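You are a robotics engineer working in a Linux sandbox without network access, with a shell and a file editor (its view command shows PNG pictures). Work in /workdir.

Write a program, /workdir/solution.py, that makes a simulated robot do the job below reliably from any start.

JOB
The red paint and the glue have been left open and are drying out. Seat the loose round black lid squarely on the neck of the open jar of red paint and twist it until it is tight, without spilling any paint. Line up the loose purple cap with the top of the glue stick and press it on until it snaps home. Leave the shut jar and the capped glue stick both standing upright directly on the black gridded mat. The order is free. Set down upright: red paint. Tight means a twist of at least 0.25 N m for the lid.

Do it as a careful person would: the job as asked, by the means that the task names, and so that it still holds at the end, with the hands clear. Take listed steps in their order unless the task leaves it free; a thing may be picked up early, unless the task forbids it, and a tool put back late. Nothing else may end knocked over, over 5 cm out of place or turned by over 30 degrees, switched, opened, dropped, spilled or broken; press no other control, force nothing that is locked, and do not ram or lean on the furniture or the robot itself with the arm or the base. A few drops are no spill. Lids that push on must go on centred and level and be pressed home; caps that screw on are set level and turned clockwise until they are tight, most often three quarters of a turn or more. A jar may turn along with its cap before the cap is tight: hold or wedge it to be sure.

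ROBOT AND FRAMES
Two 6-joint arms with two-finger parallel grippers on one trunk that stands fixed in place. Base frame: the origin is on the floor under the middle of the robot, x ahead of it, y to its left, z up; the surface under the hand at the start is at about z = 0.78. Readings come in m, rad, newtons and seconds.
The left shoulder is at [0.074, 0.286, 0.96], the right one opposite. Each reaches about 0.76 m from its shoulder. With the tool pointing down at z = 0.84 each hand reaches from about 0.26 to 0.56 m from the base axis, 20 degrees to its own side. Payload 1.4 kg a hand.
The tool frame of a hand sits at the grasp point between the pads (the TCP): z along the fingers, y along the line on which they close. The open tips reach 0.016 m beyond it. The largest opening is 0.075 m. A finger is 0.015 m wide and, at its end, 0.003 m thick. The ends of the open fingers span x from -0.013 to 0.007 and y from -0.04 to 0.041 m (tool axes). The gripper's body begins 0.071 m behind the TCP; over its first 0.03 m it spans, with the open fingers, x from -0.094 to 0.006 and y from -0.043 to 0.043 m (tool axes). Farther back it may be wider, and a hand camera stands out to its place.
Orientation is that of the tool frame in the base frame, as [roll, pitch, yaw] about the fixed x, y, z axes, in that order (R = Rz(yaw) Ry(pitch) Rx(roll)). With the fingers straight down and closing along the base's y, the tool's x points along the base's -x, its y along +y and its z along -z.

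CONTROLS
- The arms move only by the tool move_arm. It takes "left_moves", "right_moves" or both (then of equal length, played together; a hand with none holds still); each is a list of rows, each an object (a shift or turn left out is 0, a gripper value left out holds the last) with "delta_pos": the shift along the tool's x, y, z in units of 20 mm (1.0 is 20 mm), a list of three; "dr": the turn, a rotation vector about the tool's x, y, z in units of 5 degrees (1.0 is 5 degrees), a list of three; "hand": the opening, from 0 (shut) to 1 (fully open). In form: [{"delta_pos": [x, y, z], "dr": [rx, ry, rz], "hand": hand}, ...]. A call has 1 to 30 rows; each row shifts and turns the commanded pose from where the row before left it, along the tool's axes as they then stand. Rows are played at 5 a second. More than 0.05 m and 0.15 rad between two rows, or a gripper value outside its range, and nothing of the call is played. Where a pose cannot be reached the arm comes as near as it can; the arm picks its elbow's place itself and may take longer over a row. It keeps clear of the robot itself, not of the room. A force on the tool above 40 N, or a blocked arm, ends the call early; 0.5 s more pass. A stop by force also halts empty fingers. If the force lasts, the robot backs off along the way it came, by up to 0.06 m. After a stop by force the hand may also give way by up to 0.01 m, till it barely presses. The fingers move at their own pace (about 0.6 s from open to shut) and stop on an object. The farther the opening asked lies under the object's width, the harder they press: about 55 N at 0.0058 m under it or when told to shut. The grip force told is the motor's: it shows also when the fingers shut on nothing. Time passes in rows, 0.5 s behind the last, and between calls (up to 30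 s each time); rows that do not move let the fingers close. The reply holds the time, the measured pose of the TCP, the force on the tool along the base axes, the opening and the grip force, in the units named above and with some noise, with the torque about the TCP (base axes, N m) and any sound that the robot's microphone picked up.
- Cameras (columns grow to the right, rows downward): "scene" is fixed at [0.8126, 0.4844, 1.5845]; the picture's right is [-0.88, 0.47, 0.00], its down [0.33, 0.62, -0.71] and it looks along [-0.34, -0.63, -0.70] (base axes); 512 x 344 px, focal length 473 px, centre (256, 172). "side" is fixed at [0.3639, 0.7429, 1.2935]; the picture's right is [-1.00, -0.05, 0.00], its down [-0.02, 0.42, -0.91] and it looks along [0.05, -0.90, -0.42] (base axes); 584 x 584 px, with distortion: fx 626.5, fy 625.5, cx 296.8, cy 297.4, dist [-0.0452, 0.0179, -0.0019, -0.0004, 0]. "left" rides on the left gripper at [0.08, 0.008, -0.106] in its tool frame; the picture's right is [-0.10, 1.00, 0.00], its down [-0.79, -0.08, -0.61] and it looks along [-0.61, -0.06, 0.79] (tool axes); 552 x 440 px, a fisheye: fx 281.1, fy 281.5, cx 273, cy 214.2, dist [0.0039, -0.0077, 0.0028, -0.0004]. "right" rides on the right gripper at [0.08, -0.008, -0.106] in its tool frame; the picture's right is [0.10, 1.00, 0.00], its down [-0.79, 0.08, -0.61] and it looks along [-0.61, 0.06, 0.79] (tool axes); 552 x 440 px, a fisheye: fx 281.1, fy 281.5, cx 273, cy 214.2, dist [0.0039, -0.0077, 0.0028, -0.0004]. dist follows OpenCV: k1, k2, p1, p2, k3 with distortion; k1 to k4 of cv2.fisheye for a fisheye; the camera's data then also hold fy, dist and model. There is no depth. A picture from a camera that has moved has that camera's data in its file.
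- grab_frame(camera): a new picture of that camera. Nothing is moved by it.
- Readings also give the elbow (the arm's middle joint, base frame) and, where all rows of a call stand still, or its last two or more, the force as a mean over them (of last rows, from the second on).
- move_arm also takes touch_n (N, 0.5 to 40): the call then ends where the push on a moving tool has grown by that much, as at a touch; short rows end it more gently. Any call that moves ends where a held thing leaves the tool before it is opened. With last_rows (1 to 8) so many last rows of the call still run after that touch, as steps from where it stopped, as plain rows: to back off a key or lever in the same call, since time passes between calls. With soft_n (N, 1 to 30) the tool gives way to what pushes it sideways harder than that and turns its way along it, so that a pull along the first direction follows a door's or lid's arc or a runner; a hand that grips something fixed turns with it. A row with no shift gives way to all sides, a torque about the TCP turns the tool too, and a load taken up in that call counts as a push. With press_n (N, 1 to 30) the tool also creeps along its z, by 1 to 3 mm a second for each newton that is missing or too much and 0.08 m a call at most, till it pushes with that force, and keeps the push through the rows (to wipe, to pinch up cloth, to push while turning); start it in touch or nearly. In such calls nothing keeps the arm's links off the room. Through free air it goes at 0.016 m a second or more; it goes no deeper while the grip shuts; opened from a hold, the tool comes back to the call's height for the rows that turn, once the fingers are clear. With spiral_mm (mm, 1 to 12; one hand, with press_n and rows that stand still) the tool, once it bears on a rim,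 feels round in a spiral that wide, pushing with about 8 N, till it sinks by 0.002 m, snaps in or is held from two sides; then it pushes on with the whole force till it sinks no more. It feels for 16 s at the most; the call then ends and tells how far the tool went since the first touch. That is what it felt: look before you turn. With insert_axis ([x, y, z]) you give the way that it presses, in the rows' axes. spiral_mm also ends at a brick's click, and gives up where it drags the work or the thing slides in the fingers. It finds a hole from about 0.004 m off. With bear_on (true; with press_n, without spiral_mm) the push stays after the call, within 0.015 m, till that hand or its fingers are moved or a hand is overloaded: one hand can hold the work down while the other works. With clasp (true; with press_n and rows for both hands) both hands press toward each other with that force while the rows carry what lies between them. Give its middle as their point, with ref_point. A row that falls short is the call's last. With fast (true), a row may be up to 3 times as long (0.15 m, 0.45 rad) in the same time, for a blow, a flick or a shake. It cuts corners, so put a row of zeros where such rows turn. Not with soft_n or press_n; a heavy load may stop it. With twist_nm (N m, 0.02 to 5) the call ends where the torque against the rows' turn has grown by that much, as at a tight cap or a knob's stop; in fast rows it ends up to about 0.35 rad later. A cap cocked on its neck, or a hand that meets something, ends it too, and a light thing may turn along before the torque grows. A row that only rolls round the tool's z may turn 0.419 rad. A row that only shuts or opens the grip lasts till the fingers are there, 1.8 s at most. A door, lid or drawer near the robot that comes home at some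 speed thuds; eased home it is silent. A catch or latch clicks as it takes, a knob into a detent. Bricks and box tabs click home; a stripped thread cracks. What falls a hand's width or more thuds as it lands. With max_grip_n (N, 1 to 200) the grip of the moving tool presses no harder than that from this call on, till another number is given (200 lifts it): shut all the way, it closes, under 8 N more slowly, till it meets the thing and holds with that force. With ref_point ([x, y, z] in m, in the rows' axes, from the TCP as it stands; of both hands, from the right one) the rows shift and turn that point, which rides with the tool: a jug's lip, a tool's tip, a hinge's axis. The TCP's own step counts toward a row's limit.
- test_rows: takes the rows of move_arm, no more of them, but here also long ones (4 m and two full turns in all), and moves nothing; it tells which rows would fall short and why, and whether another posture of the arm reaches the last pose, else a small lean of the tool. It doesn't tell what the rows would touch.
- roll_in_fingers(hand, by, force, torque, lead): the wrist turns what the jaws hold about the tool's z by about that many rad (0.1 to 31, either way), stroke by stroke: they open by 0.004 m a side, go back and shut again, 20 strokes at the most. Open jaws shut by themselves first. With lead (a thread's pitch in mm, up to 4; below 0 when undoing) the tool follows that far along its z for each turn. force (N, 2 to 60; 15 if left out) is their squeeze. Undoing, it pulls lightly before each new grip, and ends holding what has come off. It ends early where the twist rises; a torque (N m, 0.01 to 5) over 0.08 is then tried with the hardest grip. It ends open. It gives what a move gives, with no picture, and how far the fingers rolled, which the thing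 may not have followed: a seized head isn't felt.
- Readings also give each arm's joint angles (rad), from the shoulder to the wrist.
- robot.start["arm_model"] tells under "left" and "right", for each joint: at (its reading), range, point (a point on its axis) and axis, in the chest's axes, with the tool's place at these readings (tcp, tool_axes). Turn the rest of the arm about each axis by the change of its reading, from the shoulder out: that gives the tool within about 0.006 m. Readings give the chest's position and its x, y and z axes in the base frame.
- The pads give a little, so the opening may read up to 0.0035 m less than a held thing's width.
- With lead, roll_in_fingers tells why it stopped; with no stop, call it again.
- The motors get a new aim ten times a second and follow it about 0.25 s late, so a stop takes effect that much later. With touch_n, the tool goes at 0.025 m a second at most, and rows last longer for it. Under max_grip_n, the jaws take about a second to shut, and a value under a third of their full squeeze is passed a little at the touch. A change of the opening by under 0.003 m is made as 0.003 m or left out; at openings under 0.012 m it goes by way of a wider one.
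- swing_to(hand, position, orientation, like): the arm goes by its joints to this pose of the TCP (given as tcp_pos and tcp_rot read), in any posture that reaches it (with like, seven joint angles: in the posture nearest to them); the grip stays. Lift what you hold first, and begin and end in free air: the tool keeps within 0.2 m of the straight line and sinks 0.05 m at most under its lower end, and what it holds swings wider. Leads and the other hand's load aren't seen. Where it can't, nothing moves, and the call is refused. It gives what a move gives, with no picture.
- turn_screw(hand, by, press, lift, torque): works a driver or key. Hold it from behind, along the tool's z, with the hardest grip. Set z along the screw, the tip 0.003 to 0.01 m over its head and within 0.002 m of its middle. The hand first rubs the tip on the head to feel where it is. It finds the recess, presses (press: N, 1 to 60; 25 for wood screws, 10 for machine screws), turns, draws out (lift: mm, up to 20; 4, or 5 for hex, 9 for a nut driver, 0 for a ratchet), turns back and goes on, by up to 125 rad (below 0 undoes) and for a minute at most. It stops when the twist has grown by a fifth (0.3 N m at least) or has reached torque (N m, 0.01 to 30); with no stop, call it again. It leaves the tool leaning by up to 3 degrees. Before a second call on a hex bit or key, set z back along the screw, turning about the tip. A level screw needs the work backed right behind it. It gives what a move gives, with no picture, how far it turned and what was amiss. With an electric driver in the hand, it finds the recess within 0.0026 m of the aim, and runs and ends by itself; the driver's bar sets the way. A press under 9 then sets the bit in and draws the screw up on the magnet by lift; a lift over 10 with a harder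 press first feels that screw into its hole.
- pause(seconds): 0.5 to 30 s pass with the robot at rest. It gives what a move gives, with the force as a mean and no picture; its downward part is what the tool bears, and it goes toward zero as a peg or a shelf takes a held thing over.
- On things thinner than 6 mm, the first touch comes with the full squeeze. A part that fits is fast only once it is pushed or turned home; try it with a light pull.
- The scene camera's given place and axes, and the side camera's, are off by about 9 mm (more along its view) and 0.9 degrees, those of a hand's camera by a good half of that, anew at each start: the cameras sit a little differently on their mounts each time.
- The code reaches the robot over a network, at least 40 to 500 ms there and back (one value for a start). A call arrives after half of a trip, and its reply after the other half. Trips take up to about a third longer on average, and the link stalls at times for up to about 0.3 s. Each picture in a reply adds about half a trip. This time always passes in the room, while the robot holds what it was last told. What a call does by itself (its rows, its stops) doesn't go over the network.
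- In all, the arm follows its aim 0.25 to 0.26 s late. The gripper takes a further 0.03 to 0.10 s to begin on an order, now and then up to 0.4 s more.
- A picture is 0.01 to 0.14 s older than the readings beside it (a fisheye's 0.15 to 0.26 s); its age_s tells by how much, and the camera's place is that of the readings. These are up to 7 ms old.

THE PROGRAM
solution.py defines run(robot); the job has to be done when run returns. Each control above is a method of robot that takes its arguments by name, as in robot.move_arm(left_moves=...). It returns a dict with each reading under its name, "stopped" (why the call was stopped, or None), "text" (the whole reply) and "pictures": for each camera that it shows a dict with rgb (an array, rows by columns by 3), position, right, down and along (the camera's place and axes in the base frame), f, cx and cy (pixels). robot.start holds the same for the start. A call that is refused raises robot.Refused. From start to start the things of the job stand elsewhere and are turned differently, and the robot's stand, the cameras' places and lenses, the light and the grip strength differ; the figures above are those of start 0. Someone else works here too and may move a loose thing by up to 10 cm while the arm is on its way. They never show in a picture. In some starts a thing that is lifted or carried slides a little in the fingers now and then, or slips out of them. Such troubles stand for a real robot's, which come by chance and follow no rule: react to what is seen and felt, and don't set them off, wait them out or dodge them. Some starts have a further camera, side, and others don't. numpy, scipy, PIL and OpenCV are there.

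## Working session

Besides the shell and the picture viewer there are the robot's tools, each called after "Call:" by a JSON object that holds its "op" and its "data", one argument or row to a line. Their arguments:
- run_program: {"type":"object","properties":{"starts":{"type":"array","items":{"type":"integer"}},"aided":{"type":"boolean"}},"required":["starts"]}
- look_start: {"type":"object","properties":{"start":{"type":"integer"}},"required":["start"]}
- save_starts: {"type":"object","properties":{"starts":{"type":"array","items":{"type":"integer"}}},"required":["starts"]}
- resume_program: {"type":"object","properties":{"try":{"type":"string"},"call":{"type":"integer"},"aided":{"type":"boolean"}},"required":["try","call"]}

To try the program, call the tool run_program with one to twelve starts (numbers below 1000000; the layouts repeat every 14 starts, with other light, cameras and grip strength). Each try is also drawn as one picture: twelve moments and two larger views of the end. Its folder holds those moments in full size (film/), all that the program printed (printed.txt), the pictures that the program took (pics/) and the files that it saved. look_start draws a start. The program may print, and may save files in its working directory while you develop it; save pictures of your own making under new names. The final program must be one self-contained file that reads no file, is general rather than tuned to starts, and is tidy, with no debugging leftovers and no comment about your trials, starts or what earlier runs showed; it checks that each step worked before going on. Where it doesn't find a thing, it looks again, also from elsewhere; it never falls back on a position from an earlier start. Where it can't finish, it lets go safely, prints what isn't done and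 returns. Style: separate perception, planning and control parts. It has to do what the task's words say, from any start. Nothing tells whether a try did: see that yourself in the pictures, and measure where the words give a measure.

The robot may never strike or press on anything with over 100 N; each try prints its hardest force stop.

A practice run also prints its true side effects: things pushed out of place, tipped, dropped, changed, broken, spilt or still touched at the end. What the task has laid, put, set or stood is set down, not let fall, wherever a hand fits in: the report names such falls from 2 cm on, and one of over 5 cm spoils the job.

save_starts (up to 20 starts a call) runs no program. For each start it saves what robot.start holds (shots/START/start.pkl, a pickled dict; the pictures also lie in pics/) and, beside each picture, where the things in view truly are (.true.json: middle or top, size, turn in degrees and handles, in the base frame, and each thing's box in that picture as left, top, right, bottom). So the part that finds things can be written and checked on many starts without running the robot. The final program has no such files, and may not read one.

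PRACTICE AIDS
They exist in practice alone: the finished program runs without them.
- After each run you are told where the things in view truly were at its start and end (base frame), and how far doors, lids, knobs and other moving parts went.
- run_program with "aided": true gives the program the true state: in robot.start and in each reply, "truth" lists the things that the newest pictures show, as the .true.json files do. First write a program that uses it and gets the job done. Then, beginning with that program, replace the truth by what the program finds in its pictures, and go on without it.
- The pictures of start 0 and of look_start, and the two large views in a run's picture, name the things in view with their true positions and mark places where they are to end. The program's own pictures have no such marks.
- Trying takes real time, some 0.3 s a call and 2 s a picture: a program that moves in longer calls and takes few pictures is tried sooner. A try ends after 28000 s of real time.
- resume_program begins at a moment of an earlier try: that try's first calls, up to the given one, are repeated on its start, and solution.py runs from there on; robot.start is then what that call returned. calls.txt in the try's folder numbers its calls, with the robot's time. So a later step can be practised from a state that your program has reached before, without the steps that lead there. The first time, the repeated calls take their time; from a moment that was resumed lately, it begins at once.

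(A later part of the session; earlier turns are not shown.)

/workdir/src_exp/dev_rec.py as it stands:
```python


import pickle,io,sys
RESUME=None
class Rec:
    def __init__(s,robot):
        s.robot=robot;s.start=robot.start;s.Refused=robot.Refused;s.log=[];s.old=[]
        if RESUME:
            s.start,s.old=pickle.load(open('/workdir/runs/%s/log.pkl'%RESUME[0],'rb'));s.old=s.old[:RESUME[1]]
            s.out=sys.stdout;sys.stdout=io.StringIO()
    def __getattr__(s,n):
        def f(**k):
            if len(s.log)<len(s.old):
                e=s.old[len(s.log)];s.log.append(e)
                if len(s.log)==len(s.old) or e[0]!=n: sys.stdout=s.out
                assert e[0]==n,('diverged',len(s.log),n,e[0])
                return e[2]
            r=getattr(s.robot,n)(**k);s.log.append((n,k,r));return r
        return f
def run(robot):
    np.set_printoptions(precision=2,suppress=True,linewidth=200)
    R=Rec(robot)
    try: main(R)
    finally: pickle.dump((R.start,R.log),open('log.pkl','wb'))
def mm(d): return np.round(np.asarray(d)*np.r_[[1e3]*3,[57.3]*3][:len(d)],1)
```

```bash
cd /workdir && cat mk.sh && wc -l src/*.py dev_rec.py && cat src/p1.py
```

```text
#!/bin/sh
cd /workdir/src; cat p1.py p1b.py p2.py p3.py p4.py p5.py $@ > ../solution.py; cd ..; python3 -c "import solution"
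    99 src/dev_rec.py
   585 src/p1.py
   147 src/p1b.py
   142 src/p2.py
   236 src/p3.py
   169 src/p4.py
   453 src/p5.py
    33 src/x1.py
    44 src/x2.py
    51 src/x3.py
    22 src/x4.py
    41 src/x5.py
    15 src/x6.py
    53 src/x7.py
    34 src/x8.py
    55 src/x9.py
    30 src/x_common.py
  2209 totalwc: dev_rec.py: No such file or directory
```

```bash
cd /workdir && cat src/p1b.py src/p2.py
```

```text
def confirm(picture, shape, guess, others, expected):
    """The pose of a standing thing if the picture shows it near the guess, else None.

    Where the thing is expected, less evidence will do than for a new find."""
    spread = (0.01, 0.002, 0.01) if picture.locked else (0.01, 0.004, 0.015)
    T, hits, share = fit_pose(picture, shape, guess, spread, (14, 9, 5, 3, 2, 1.5), others)
    colour, in_view = agreement(picture, shape, T, others)
    plain = len(set(shape.colour)) == 1
    if expected:
        shown = hits >= 15 and share > (0.5 if plain else 0.3 if hits < 60 else 0.15) and colour > 0.4 and in_view > 0.3
    else:
        shown = hits >= (20 if plain else 30) and share > (0.62 if plain else 0.4) and colour > 0.5 and in_view > 0.55
    return T if shown else None


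def slipped_to(picture, shape, T, others):
    """A held thing's new pose if the picture clearly shows it elsewhere than at T, else None."""
    stayed = fit_pose(picture, shape, T, (0.0004, 0.0004, 0.005), (2, 1.5), others)
    moved = fit_pose(picture, shape, T, (0.005, 0.005, 0.12), (14, 9, 5, 3, 2, 1.5), others)
    return moved[0] if moved[1] > 1.5 * stayed[1] + 10 else None


class Ground:
    """A map of where the table and the mat have been seen bare."""

    CELL = 0.005
    CORNER = np.array([0.1, -0.7])
    CLUTTER_HEIGHT = 0.045

    def __init__(self, mat):
        self.mat = mat
        xy = self.CORNER + np.stack(np.indices((190, 280)), -1) * self.CELL
        self.cells = np.dstack([xy, self.height(xy)])
        self.near_mat = self.inset(xy) > -0.012
        self.grid = apply(mat, GRID_POINTS)
        self.nearest = cKDTree(self.grid).query(self.cells[self.near_mat])[1]
        self.neighbours = cKDTree(self.grid).query(self.grid, 8)[1]
        self.bare = np.zeros(xy.shape[:2], bool)
        self.free = np.zeros(xy.shape[:2], np.float32)

    def inset(self, points):
        """How far inside the mat's rim these points lie."""
        return (MAT_HALF - np.abs((points[..., :2] - self.mat[:2, 3]) @ self.mat[:2, :2])).min(-1)

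    def height(self, points):
        return np.where(self.inset(points) > 0, MAT_Z, TABLE_Z)

    def learn(self, picture, things):
        """Bare table shows as wood, bare mat as unbroken grid lines; the things of the job don't count as clutter."""
        uv = picture.project(self.cells)
        wood = (woodness(picture) > 0.45) & (picture.colours.sum(-1) < 0.4)
        self.bare |= ~self.near_mat & (sample(wood * picture.clear, uv) > 0.9)
        if picture.locked:
            lines = sample(ridges(picture), picture.project(self.grid)) > 2
            self.bare[self.near_mat] |= (lines[self.neighbours].mean(1) > 0.8)[self.nearest]
        bare = self.bare.copy()
        for shape, T in things:
            bare |= np.linalg.norm(self.cells[..., :2] - T[:2, 3], axis=-1) < shape.radius + 0.015
        clutter = cv2.morphologyEx((~bare).astype(np.uint8), cv2.MORPH_OPEN, np.ones((2, 2)))
        self.free = cv2.distanceTransform(1 - clutter, cv2.DIST_L2, 5) * self.CELL

    def forget(self, point, radius):
        self.bare &= np.linalg.norm(self.cells[..., :2] - point[:2], axis=-1) > radius

    def room(self, points):
        """The level distance from these points to the nearest clutter."""
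        return sample(self.free, ((points[..., :2] - self.CORNER) / self.CELL)[..., ::-1])


class Thing:
    """A thing of the job and the pose it was last seen in."""

    GRIP_HEIGHTS = {JAR: 0.022, SHUT_JAR: 0.0575, STICK: 0.045, CAPPED_STICK: 0.048, LID: 0.011, CAP: 0.017}

    def __init__(self, name, shape):
        self.name, self.shape = name, shape
        self.pose, self.lost, self.held = None, True, False
        self.times_moved = 0

    def point(self, height):
        return apply(self.pose, UP * height)

    @property
    def grip_height(self):
        return self.GRIP_HEIGHTS[self.shape]

    @property
    def width(self):
        return 2 * np.interp(self.grip_height, self.shape.z[1:-1], self.shape.r[1:-1])


class Scene:
    """What is known of the table: the mat, the things of the job and the clutter."""

    def __init__(self, mat):
        self.mat, self.ground = mat, Ground(mat)
        self.jar, self.stick = Thing("paint jar", JAR), Thing("glue stick", STICK)
        self.lid, self.cap = Thing("lid", LID), Thing("cap", CAP)
        self.things = [self.jar, self.stick, self.lid, self.cap]
        cells = self.ground.cells.reshape(-1, 3)
        self.places = cells[(cells[:, 0] > 0.17) & (cells[:, 0] < 0.72) & (np.abs(cells[:, 1]) < 0.5)]

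    def known(self, but=()):
        return [(t.shape, t.pose) for t in self.things if t.pose is not None and t not in but]

    def standing(self, point):
        return pose(np.eye(3), [point[0], point[1], float(self.ground.height(point))])

    def locate(self, picture, thing):
        """Renew the pose of a standing thing from this picture. Returns whether the picture shows it."""
        others = [(t.shape, t.pose) for t in self.things if t is not thing and not t.lost]
        T = None if thing.lost else confirm(picture, thing.shape, self.standing(thing.point(0)), others, True)
        if T is None and not thing.lost:
            colour, in_view = agreement(picture, thing.shape, thing.pose, others)
            if in_view < 0.6:
                return False
            if colour < 0.35:
                self.lose(thing)
        for place in search(picture, thing.shape, self.places, others) if T is None else ():
            T = confirm(picture, thing.shape, self.standing(place), others, False)
            if T is not None:
                break
        if T is not None:
            thing.pose, thing.lost = T, False
        return T is not None

    def lose(self, thing):
        thing.lost = True
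        self.ground.forget(thing.point(0), 0.13)

    def update(self, picture):
        """Learn from a picture. Returns the loose things that it shows."""
        shown = [t for t in self.things if not t.held and self.locate(picture, t)]
        self.ground.learn(picture, self.known())
        return shown

    def join(self, base, top):
        """From now on the two are one thing."""
        self.things.remove(top)
        base.shape = CLOSED[base.shape]

    def top_shows(self, picture, base, top):
        """Whether the picture shows the top sitting on the base."""
        seat = base.pose @ pose(np.eye(3), UP * (CLOSED.get(base.shape, base.shape).height - top.shape.height))
        return agreement(picture, top.shape, seat, self.known([base, top]))[0] > 0.4


# ---------------------------------------------------------------- arm model

JOINTS = [0, 1, 3, 4, 5, 6]     # of the seven angles read, the third is fixed


def tool_axes(azimuth, tilt):
    """Fingers down and closing level, leaning by tilt so that they point toward the azimuth."""
    return rot([0, 0, azimuth]) @ rot([0, -tilt, 0]) @ np.diag([-1.0, 1.0, -1.0])


class Kinematics:
    """The arm as its motors read it: a yaw, three pitches, a yaw and a roll."""

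    def __init__(self, start, hand):
        model, chest = start["arm_model"][hand], np.array(start["chest position"])
        self.home, self.limits = np.array(model["at"])[JOINTS], np.array(model["range"])[JOINTS]
        self.axes, self.points = unit(np.array(model["axis"])[JOINTS]), np.array(model["point"])[JOINTS] + chest
        self.home_tool = pose(orthonormal(np.array(model["tool_axes"]).T), np.array(model["tcp"]) + chest)
        self.square = np.array([0, 0, 1.5, 0, np.pi / 2, 0])
        self.square_chain = _, axes, points = self.chain(self.square)
        along = np.linalg.lstsq(np.c_[axes[4], -axes[5]], points[5] - points[4], rcond=None)[0]
        self.square_wrist = points[4] + axes[4] * along[0]

    def chain(self, q):
        """The tool's pose, and each joint's axis and a point on it."""
        R, p, axes, points = np.eye(3), np.zeros(3), [], []
        for axis, point, angle in zip(self.axes, self.points, q - self.home):
            axes.append(R @ axis)
            points.append(R @ point + p)
            R = R @ rot(axis * angle)
            p = points[-1] - R @ point
        return pose(R, p) @ self.home_tool, np.array(axes), np.array(points)

    def tool(self, q):
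        return self.chain(q)[0]

    def joints(self, T):
        """The joint angles for tool pose T with the elbow up, or None beyond the arm's length."""
        tool, axes, points = self.square_chain
        motion = T @ inv(tool)
        wrist = apply(motion, self.square_wrist) - points[0]
        yaw = np.arctan2(wrist[1], wrist[0])
        back = rot([0, 0, -yaw])
        R, wrist = back @ motion[:3, :3], back @ wrist + points[0]

        def flat(v):
            return complex(v[0], -v[2])

        def angle(axis, a, b):
            return np.arctan2(axis @ cross(a, b), a @ b)

        pitch = np.angle(flat(cross(axes[3], R @ axes[5]) * (cross(axes[3], axes[5]) @ axes[4])) / flat(axes[4]))
        span = flat(wrist - points[1]) - flat(self.square_wrist - points[3]) * np.exp(1j * pitch)
        upper, fore = flat(points[2] - points[1]), flat(points[3] - points[2])
        cosine = (abs(span) ** 2 - abs(upper) ** 2 - abs(fore) ** 2) / (2 * abs(upper) * abs(fore))
        if abs(cosine) > 1:
            return None
        elbow = np.arccos(cosine) - np.angle(fore / upper)
        shoulder = np.angle(span / (upper + fore * np.exp(1j * elbow)))
        R = rot([0, -pitch, 0]) @ R
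        swing = angle(axes[4], axes[5], R @ axes[5])
        roll = angle(axes[5], axes[4], rot(-swing * axes[4]) @ R @ axes[4])
        bend = np.angle(np.exp(1j * (pitch - shoulder - elbow)))
        return self.square + [yaw * np.sign(axes[0][2]), shoulder, elbow, bend, swing, roll]

    def margin(self, q):
        """How far the joints are from their limits, in rad."""
        return -1.0 if q is None else min((q - self.limits[:, 0]).min(), (self.limits[:, 1] - q).min())

    def weight_torques(self, q):
        """Roughly, what the arm's own weight puts on its three pitch joints."""
        tool, axes, p = self.chain(q)
        centres = np.array([(p[1] + p[2]) / 2, (p[2] + p[3]) / 2, p[3], p[5], (p[5] + tool[:3, 3]) / 2])
        weights = 9.81 * np.array([1.4, 1.0, 0.4, 0.4, 0.7])
        return np.array([axes[j] @ cross(UP, weights[j - 1:] @ (centres[j - 1:] - p[j])) for j in (1, 2, 3)])


class Calibration:
    """Where a hand and its camera truly are for given joint readings, learned from the mat's grid.

    The state holds the joints' zero errors, the arm's shift and lean against the mat, the camera's turn on the hand,
    the joints' sag under load, and a last part for what the newest picture showed beyond all that."""

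    ZERO, STAND, TURN, SAG, LOCAL = slice(0, 6), slice(6, 12), slice(12, 15), slice(15, 18), slice(18, 24)
    SPREAD = np.r_[0.01, 0.02, 0.025, 0.04, 0.03, 0.04, 0.02, 0.02, 0.005, 0.004, 0.012, 1e-4, [0.006] * 3,
                   0.001, 0.002, 0.004, [0.0007] * 3, [0.003] * 3]
    PLAY = np.array([2.4, 0.4, 0.2, 0.2, 1.0, 0.3]) * 1e-3      # half of each gear's backlash, rad

    def __init__(self, kinematics, mount):
        self.kinematics, self.mount = kinematics, mount
        self.x, self.P = np.zeros(24), np.diag(self.SPREAD ** 2)
        self.slack = np.zeros(6)

    def moved(self, change):
        """Keep track of which flank each gear lies on."""
        self.slack = np.clip(self.slack + change, -self.PLAY, self.PLAY)

    def bend(self, q, x):
        """How far each joint truly stands from its reading."""
        return x[self.ZERO] - self.slack + np.r_[0, x[self.SAG] * self.kinematics.weight_torques(q), 0, 0]

    def stand(self, x):
        shoulder = pose(np.eye(3), self.kinematics.points[0])
        return nudged(shoulder, x[self.STAND]) @ inv(shoulder)

    def tool(self, q, x=None):
        x = self.x if x is None else x
        return nudged(self.stand(x) @ self.kinematics.tool(q + self.bend(q, x)), x[self.LOCAL])

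    def camera(self, q, x=None):
        x = self.x if x is None else x
        return self.tool(q, x) @ pose(rot(x[self.TURN]), 0) @ self.mount

    def joints(self, T):
        """The readings at which the tool truly has pose T, or None."""
        true = self.kinematics.joints(inv(self.stand(self.x)) @ nudged(T, -self.x[self.LOCAL]))
        return None if true is None else true - self.bend(true - self.x[self.ZERO], self.x)

    def sensitivity(self, q):
        camera = self.camera(q)
        return jacobian(lambda d: difference(self.camera(q, self.x + d), camera), len(self.x))[1]

    def observe(self, picture, q, mat):
        """Learn from the grid in a picture taken at readings q, and give the picture its true pose.

        Returns whether the grid was found."""
        self.x[self.LOCAL], self.P[self.LOCAL], self.P[:, self.LOCAL] = 0, 0, 0
        self.P[self.LOCAL, self.LOCAL] = np.diag(self.SPREAD[self.LOCAL] ** 2)
        picture.T, S = self.camera(q), self.sensitivity(q)
        found = pose_from_grid(picture, mat, S @ self.P @ S.T)
        if found is None:
            return False
        T, H = found
        before, prior = self.x.copy(), np.linalg.inv(self.P)
        for _ in range(3):
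            S = self.sensitivity(q)
            self.P = np.linalg.inv(prior + S.T @ H @ S)
            self.x = self.x + self.P @ (S.T @ H @ difference(T, self.camera(q)) + prior @ (before - self.x))
        picture.T = self.camera(q)
        return True
```

```bash
cd /workdir && cat src/p3.py src/p4.py
```

```text
# ---------------------------------------------------------------- planning

GRIP = np.array([0.002, 0.0, 0.007])      # the point between the pads that takes a thing, in the tool frame
WIDEST = 0.075
RAISED = np.array([0.0, 0.25, 1.3, 1.45, np.pi / 2, 0.0])
MIDDLE = np.array([0.36, 0.0, TABLE_Z])   # where both hands reach with ease
HOLD_TILT, HOLD_HEIGHT = np.radians(-41), 0.023
TURN_TILT, TURN_FROM, TURN_TO, TURN_OPENING = np.radians(61), np.radians(14), np.radians(-22), 0.06
TOUCH = 100.0                             # the cost of a way on which something would be touched


def grasp_pose(point, azimuth, tilt):
    R = tool_axes(azimuth, tilt)
    return pose(R, point - R @ GRIP)


def raised(T, height):
    return pose(T[:3, :3], T[:3, 3] + UP * height)


def stand_off(T):
    """The pose from which the hand goes in to a grasp."""
    return raised(T @ pose(np.eye(3), [0, 0, -0.035]), 0.015)


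def turned(T, centre, angle):
    """T turned about the upright through centre."""
    return pose(rot(UP * angle), centre) @ pose(np.eye(3), -centre) @ T


def between_pads(grasp):
    """A round thing's pose in the tool frame once the closing pads have centred it and set it parallel to themselves."""
    axis = grasp[:3, 2]
    return pose(rot(cross(axis, unit(axis * [1, 0, 1]))) @ grasp[:3, :3], grasp[:3, 3] * [1, 0, 1])


def over_point(arm, point, turn):
    """Joint readings with the hand as upright as it gets at this point, turned by so much from straight out; or None."""
    azimuth = np.arctan2(*(point - arm.kinematics.points[0])[1::-1]) + turn
    for tilt in np.radians(np.arange(0, 60, 4)):
        q = arm.calibration.joints(grasp_pose(point, azimuth, tilt))
        if arm.kinematics.margin(q) > 0.1 and q[2] > 0.8:
            return q
    return None


def opening_for(thing):
    return min(WIDEST, thing.width + 0.022)


@functools.cache
def hand_balls(gap_mm):
    """Balls (x, y, z, radius) that cover the fingers, the gripper and the camera, in the tool frame."""
    rows = [(9, 2, 2, 4), (2, -6, 2, 5), (-8, -11, 1, 6), (-20, -16, -1, 8), (-33, -27, -2, 9), (-49, -52, -4, 11),
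            (-66, -84, -5, 12)]
    balls = [(x, side * (gap_mm / 2 + r), z, r) for z, first, last, r in rows for side in (-1, 1)
             for x in np.linspace(first, last, 1 + int((last - first) / (1.1 * r)))]
    balls += [(x, y, -82, 13) for x in np.linspace(-83, -5, 5) for y in (-32, -11, 11, 32)]
    balls += [(-44, 0, z, 33) for z in range(-105, -200, -22)]
    balls += [(x, 0, -120, 8) for x in range(-10, 70, 13)] + [(86, 0, -116, 20)]
    return np.array(balls) / 1000


def body_balls(arm, q, gap, T=None):
    """Balls that cover the hand, the wrist and the forearm, in the base frame."""
    tool, axes, points = arm.kinematics.chain(q)
    T = arm.calibration.tool(q) if T is None else T
    wrist = points[5] + axes[5] * ((points[4] - points[5]) @ axes[5])
    motor = wrist + 0.07 * axes[4] * np.sign(axes[4] @ (wrist - points[3]))
    links = apply(T @ inv(tool), np.vstack([motor, wrist, np.linspace(points[3], points[2], 7)]))
    hand = hand_balls(round(gap * 1000))
    return np.vstack([np.c_[apply(T, hand[:, :3]), hand[:, 3]], np.c_[links, np.full(len(links), 0.047)]])


def thing_balls(shape, T):
    """Small balls along a thing's lower rim and round its middle."""
    ring = np.array([(np.cos(a), np.sin(a), 0) for a in np.arange(10) * np.pi / 5]) * (shape.radius - 0.003)
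    return np.c_[apply(T, np.vstack([ring + UP * 0.003, ring + UP * shape.height / 2])), np.full(20, 0.003)]


def between(a, b):
    """The least distance between two sets of balls."""
    return (cdist(a[:, :3], b[:, :3]) - a[:, 3:] - b[:, 3]).min()


def shortfall(value, wanted):
    return max(0.0, 1 - value / wanted) ** 2


class Planner:
    """Chooses arms, grasps, places and ways that keep the hands clear of the table and of all that is on it."""

    def __init__(self, scene, arms):
        self.scene, self.arms = scene, arms

    def crowding(self, balls, but=()):
        """A cost for how near these balls come to anything; infinite where they would touch a known thing."""
        ground, low = self.scene.ground, balls[:, 2] - balls[:, 3]
        above = low - ground.height(balls)
        room = 1.0
        for shape, T in self.scene.known(but):
            beside = np.linalg.norm(balls[:, :2] - T[:2, 3], axis=1) - shape.radius
            over = balls[:, 2] - T[2, 3] - shape.height
            room = min(room, (np.hypot(np.maximum(beside, 0), np.maximum(over, 0)) - balls[:, 3]).min())
        if above.min() < 0 or room < 0.002:
            return np.inf
        clutter = np.hypot(ground.room(balls), np.maximum(balls[:, 2] - TABLE_Z - ground.CLUTTER_HEIGHT, 0)) - balls[:, 3]
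        return (6 * shortfall(room, 0.03) + 2 * shortfall(max(clutter.min(), -0.005), 0.015)
                + 2 * shortfall(above[balls[:, 3] > 0.01].min(initial=1), 0.015))

    def cost(self, arm, poses, gap, but=()):
        """The cost of the worst of these tool poses; infinite where one is out of reach or blocked."""
        worst = 0.0
        for T in poses:
            q = arm.calibration.joints(T)
            margin = arm.kinematics.margin(q)
            if margin < 0.08 or q[2] < 0.65:
                return np.inf
            strain = 2 * shortfall(margin, 0.3) + 3 * shortfall(q[2] - 0.65, 0.45)
            worst = max(worst, strain + self.crowding(body_balls(arm, q, gap, T), but))
        return worst

    def azimuth(self, arm, point, tilt, gap, but, sweep=0.0):
        """The cost of the best direction from which to grasp at a point and turn by sweep either way, and that direction."""
        radial = np.arctan2(*(point - arm.kinematics.points[0])[1::-1])
        best = (np.inf, radial)
        for offset in sorted(np.radians(np.arange(-75, 76, 15)), key=abs):
            if 0.5 * offset ** 2 < best[0]:
                poses = [grasp_pose(point, radial + offset + turn, tilt) for turn in np.unique(np.linspace(-sweep, sweep, 5))]
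                poses += [stand_off(poses[-1]), raised(poses[-1], 0.025)]
                best = min(best, (0.5 * offset ** 2 + self.cost(arm, poses, gap, but), radial + offset))
        return best

    def transfer(self, thing, feet, base=None, sweep=0.0):
        """How best to take a thing to one of these places for its foot, perhaps on a base; None if there is no way."""
        best, gap = (np.inf, None), opening_for(thing)
        grips = [(arm, arm.tilt) for arm in self.arms if arm.load is thing]
        for arm, tilt in grips or [(arm, tilt) for tilt in np.radians(np.arange(8, 60, 6)) for arm in self.arms]:
            if 2 * tilt ** 2 >= best[0]:
                continue
            pick_cost, pick = (0.0, None) if grips else self.azimuth(arm, thing.point(thing.grip_height), tilt, gap, [thing])
            for extra, foot in feet:
                cost = 2 * tilt ** 2 + pick_cost + extra
                if cost < best[0]:
                    put_cost, put = self.azimuth(arm, foot + UP * thing.grip_height, tilt, gap, [thing, base], sweep)
                    if cost + put_cost < best[0]:
                        best = (cost + put_cost, Transfer(arm, tilt, pick, foot, put))
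        return best[1]

    def free_places(self, thing, on_mat, near, count=8):
        """The best few places to stand a thing, on the mat or on the table, each with its cost."""
        ground = self.scene.ground
        places = ground.cells[::2, ::2].reshape(-1, 3)
        inset = (ground.inset(places) if on_mat else -ground.inset(places)) - thing.shape.radius
        room = ground.room(places) - thing.shape.radius
        for shape, T in self.scene.known([thing]):
            room = np.minimum(room, np.linalg.norm(places[:, :2] - T[:2, 3], axis=1) - shape.radius - thing.shape.radius - 0.02)
        reach = np.min([np.linalg.norm(places[:, :2] - arm.kinematics.points[0, :2], axis=1) for arm in self.arms], 0)
        cost = (5 * np.maximum(1 - room / 0.05, 0) ** 2 + 5 * np.linalg.norm(places[:, :2] - near[:2], axis=1)
                + 10 * np.maximum(reach - 0.5, 0))
        cost[(inset < 0.036) | (room < 0.005) | (places[:, 0] < 0.32)] = np.inf
        found = []
        while len(found) < count and np.isfinite(cost.min()):
            found.append((cost.min(), places[cost.argmin()]))
            cost[np.linalg.norm(places - found[-1][1], axis=1) < 0.035] = np.inf
        return found

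    def two_hands(self, jar, foot):
        """The cost of the best way for one hand to hold the jar at this place while the other turns its lid, and that way."""
        best = (np.inf, None)
        for holder, turner in (self.arms, self.arms[::-1]):
            for azimuth in holder.side * np.radians(np.arange(40, 101, 10)):
                hold = grasp_pose(foot + UP * HOLD_HEIGHT, azimuth, HOLD_TILT)
                turns = [grasp_pose(foot + UP * jar.grip_height, azimuth + a, TURN_TILT) for a in (TURN_TO, 0, TURN_FROM)]
                cost = (self.cost(holder, [hold, stand_off(hold)], WIDEST, [jar])
                        + self.cost(turner, turns + [stand_off(turns[0]), stand_off(turns[2])], TURN_OPENING, [jar]))
                if cost < best[0]:
                    best = (cost, (holder, turner, azimuth))
        return best

    def path_cost(self, arm, path, gap, load=None):
        """How crowded the worst point of this joint path is, the other arm included; TOUCH and more if it is blocked."""
        other = next(a for a in self.arms if a is not arm)
        obstacle, costs = body_balls(other, other.q, other.gap), []
        for q in path:
            T = arm.calibration.tool(q)
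            balls = body_balls(arm, q, gap, T)
            if load is not None:
                balls = np.vstack([balls, thing_balls(load.shape, T @ arm.grasp)])
            apart = between(balls, obstacle)
            costs.append(np.inf if apart < 0 else self.crowding(balls, [load]) + 6 * shortfall(apart, 0.03))
        return min(max(costs), TOUCH) + 3 * np.isinf(costs).sum()

    def route(self, arm, goal, gap):
        """The cost of the best way for an empty hand, drawn up as far as the things in between need, and its joint waypoints."""
        best = (np.inf, None)
        for first, last in ((0, 0), (0.3, 0), (0, 0.3), (0.3, 0.3), (0.6, 0.3), (0.3, 0.6), (0.6, 0.6), (1, 1)):
            lifted = [q + part * (RAISED - q) * [0, 1, 1, 1, 1, 1] for q, part in ((arm.q, first), (goal, last)) if part]
            corners = [arm.q] + lifted + [goal]
            path = np.concatenate([np.linspace(a, b, 2 + int(np.abs(b - a).max() / 0.04))[1:] for a, b in zip(corners, corners[1:])])
            cost = 0.2 * (first + last)
            if cost < best[0]:
                cost += self.path_cost(arm, path, gap)
                best = (cost, corners[1:]) if cost < best[0] else best
        return best

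    def carry_way(self, arm, goal):
        """Tool poses through which to bring the held thing to tool pose goal, level and as low as is clear."""
        start, best = arm.tool, (TOUCH, None)
        top = max(start[2, 3], goal[2, 3])
        aside = np.cross(UP, unit(goal[:3, 3] - start[:3, 3]))
        for extra in (0, 0.02, 0.045, 0.08):
            ends = [raised(T, top + extra - T[2, 3]) for T in (start, goal)]
            for detour in (0, 0.05, -0.05, 0.1, -0.1):
                cost = 25 * extra + 4 * abs(detour)
                if cost >= best[0]:
                    continue
                middle = [nudged(ends[0], difference(ends[1], ends[0]) / 2 + np.r_[aside * detour, 0, 0, 0])] if detour else []
                corners = [start, ends[0]] + middle + [ends[1], goal]
                path = [arm.calibration.joints(T) for a, b in zip(corners, corners[1:]) for T in line(a, b, 0.02)]
                if all(arm.kinematics.margin(q) > 0.03 for q in path):
                    cost += self.path_cost(arm, path, arm.gap, arm.load)
                    best = (cost, corners[1:]) if cost < best[0] else best
        return best[1]


Transfer = collections.namedtuple("Transfer", "arm tilt pick foot put")


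def line(start, end, step):
    """Poses from start to end that set out and arrive gently, no more than step apart."""
    move = difference(end, start)
    count = 2 + int(1.5 * max(np.linalg.norm(move[:3]) / step, np.linalg.norm(move[3:]) / (5 * step)))
    return [nudged(start, move * part) for part in (1 - np.cos(np.linspace(0, np.pi, count + 1)[1:])) / 2]


# ---------------------------------------------------------------- control

class Setback(Exception):
    """A step did not go as planned."""


class Arm:
    """One arm, moved to true poses and seen through its own camera."""

    STIFFNESS = np.array([80.0, 80, 80, 10, 10, 10])    # N m per rad
    TRAIL = np.array([3, 8, 7, 5, 4, 4]) * 1e-3         # how far each joint stays behind its command, rad

    def __init__(self, robot, hand):
        self.robot, self.hand = robot, hand
        self.side = 1 if hand == "left" else -1
        self.kinematics = Kinematics(robot.start, hand)
        self.read_pose(robot.start)
        self.command = self.q.copy()
        self.load = self.grasp = None       # the thing held, and its pose in the tool frame
        self.picture, self.mount_known = None, False
        self.finger_pictures = [Picture(robot.start["pictures"][hand])]
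        self.calibration = Calibration(self.kinematics, inv(self.reading) @ self.finger_pictures[0].T)

    def take_in(self, reply):
        before = self.q
        self.read_pose(reply)
        self.calibration.moved(self.q - before)

    def read_pose(self, reply):
        self.reply = reply
        self.reading = pose(Rotation.from_euler("xyz", self.read("tcp_rot")).as_matrix(), self.read("tcp_pos"))
        self.q = self.kinematics.joints(self.reading)
        if self.q is None:
            self.q = self.read("joint angles")[JOINTS]
        self.gap = float(self.read("finger_gap"))

    def read(self, name):
        return np.array(self.reply[f"{self.hand}_{name}"])

    @property
    def tool(self):
        return self.calibration.tool(self.q)

    @property
    def load_pose(self):
        return self.tool @ self.grasp

    @property
    def tilt(self):
        """The tilt of the hand at which the held thing is upright."""
        return np.arctan2(-self.grasp[0, 2], -self.grasp[2, 2])

    @property
    def load_gone(self):
        return self.load is not None and self.gap < self.load.width - 0.008

    def grab(self):
        return Picture(self.robot.grab_frame(camera=self.hand)["pictures"][self.hand])

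    def find_mount(self):
        """Try, with one more picture of the open fingers, to learn how the camera sits on the hand."""
        self.finger_pictures.append(self.grab())
        mount = mount_from_fingertips(self.finger_pictures, self.calibration.mount, self.gap)
        if mount is not None:
            self.calibration.mount, self.mount_known = mount, True

    def look(self, mat):
        self.picture = picture = self.grab()
        hide_gripper(picture, self.calibration.mount, self.gap, 3)
        picture.locked = self.calibration.observe(picture, self.q, mat)
        return picture

    def play(self, commands, opening=None):
        """Send these joint commands, one a row."""
        for first in range(0, len(commands), 30):
            rows, last = [], self.kinematics.tool(self.command)
            for command in commands[first:first + 30]:
                aim = self.kinematics.tool(command)
                step, last = inv(last) @ aim, aim
                rows.append({"delta_pos": (step[:3, 3] / 0.02).tolist(), "dr": (np.degrees(rotvec(step[:3, :3])) / 5).tolist()})
                if opening is not None:
                    rows[-1]["hand"] = opening / WIDEST
            try:
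                self.take_in(self.robot.move_arm(**{self.hand + "_moves": rows}))
            except self.robot.Refused as refusal:
                raise Setback(f"the {self.hand} arm refused a move: {refusal}")
            self.command = command
            if self.reply["stopped"] or "out of reach" in self.reply["text"]:
                self.command = self.q.copy()
                raise Setback(f"the {self.hand} arm stopped: {self.reply['stopped'] or 'out of reach'}")
            if self.load_gone:
                raise Setback(f"the {self.load.name} slipped out of the fingers")

    def follow(self, path, opening=None, still=1):
        """Move through these joint readings, leading each joint by what it trails."""
        if any(self.kinematics.margin(q) < 0 for q in path):
            raise Setback(f"the {self.hand} arm cannot reach that far")
        path = np.array([self.q] + list(path))
        lead = self.TRAIL * np.tanh((path[1:] - path[np.maximum(np.arange(len(path) - 1) - 2, 0)]) / 0.004)
        commands = list(path[1:] + lead)
        self.play(commands + commands[-1:] * still, opening)

    def travel(self, corners, opening=None):
        """Go through these joint waypoints, turning all joints evenly."""
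        path = [self.q]
        for goal in corners:
            tools = [self.kinematics.tool(q) for q in np.linspace(path[-1], goal, 9)]
            moves = np.array([difference(a, b) for a, b in zip(tools[1:], tools)])
            length = 8 * max(np.linalg.norm(moves[:, :3], axis=1).max(), np.linalg.norm(moves[:, 3:], axis=1).max() / 4)
            parts = (1 - np.cos(np.linspace(0, np.pi, 3 + int(length / 0.019))[1:])) / 2
            path += list(path[-1] + (goal - path[-1]) * parts[:, None])
        self.follow(path[1:], opening, still=2)

    def glide(self, *corners, step=0.015, opening=None):
        """Go through these tool poses along straight lines."""
        poses = [T for a, b in zip((self.tool,) + corners, corners) for T in line(a, b, step)]
        self.follow([self.calibration.joints(T) for T in poses], opening)

    def settle(self, T, tolerance):
        """Creep up on pose T, the last bit with the light wrist joints alone. Returns what is left, in m."""
        first = self.kinematics.tool(self.command)
        for _ in range(8):
            miss, goal = difference(T, self.tool), self.calibration.joints(T)
            near = np.linalg.norm(miss[:2]) < 0.002 and abs(miss[2]) < 0.0016 and np.linalg.norm(miss[3:]) < 0.02
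            wound_up = np.linalg.norm(difference(self.kinematics.tool(self.command), first)[:3]) > 0.015
            if goal is None or wound_up or (near and np.linalg.norm(miss[:2]) < tolerance):
                break
            change = 0.6 * (goal - self.q)
            if near:
                weight = np.array([1, 1, 0.4])
                rates = self.twist_rates(self.q, T[:3, 3])[:3, 3:5]
                change = np.r_[0, 0, 0, 0.8 * np.linalg.lstsq(rates * weight[:, None], miss[:3] * weight, rcond=None)[0], 0]
            self.play([self.command + change] * 3)
        return np.linalg.norm(difference(T, self.tool)[:3])

    def relax(self):
        """Take all push off the hand."""
        self.play([(self.command + self.q) / 2, self.q, self.q])

    def set_fingers(self, opening):
        self.play([self.command] * 3, opening)

    def twist_rates(self, q, point):
        """How a point on the tool moves and turns with each joint."""
        _, axes, points = self.kinematics.chain(q)
        correction = self.calibration.tool(q) @ inv(self.kinematics.tool(q))
        axes, points = axes @ correction[:3, :3].T, apply(correction, points)
        return np.vstack([np.cross(axes, point - points).T, axes.T])

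    def loaded(self, q, point, force, torque=0.0):
        """The command with which the soft joints, held at q, push the point down and twist it clockwise."""
        return q + self.twist_rates(q, point).T @ [0, 0, -force, 0, 0, -torque] / self.STIFFNESS

    def bear(self, force, rows=4):
        """Push the held thing straight down with this force."""
        goal = self.loaded(self.q, self.load_pose[:3, 3], force)
        self.play(list(np.linspace(self.command, goal, rows + 1)[1:]) + [goal] * 2)

    def twist_felt(self, centre):
        """The torque on the hand about the upright through centre."""
        return self.read("moment")[2] + cross(self.tool[:3, 3] - centre, self.read("ft_force"))[2]

    def carrying(self, foot, azimuth):
        """The tool pose that stands the held thing upright with its foot at this point."""
        R = tool_axes(azimuth, self.tilt)
        R = rot(cross(R @ self.grasp[:3, 2], UP)) @ R
        return pose(R, foot - R @ self.grasp[:3, 3])
```

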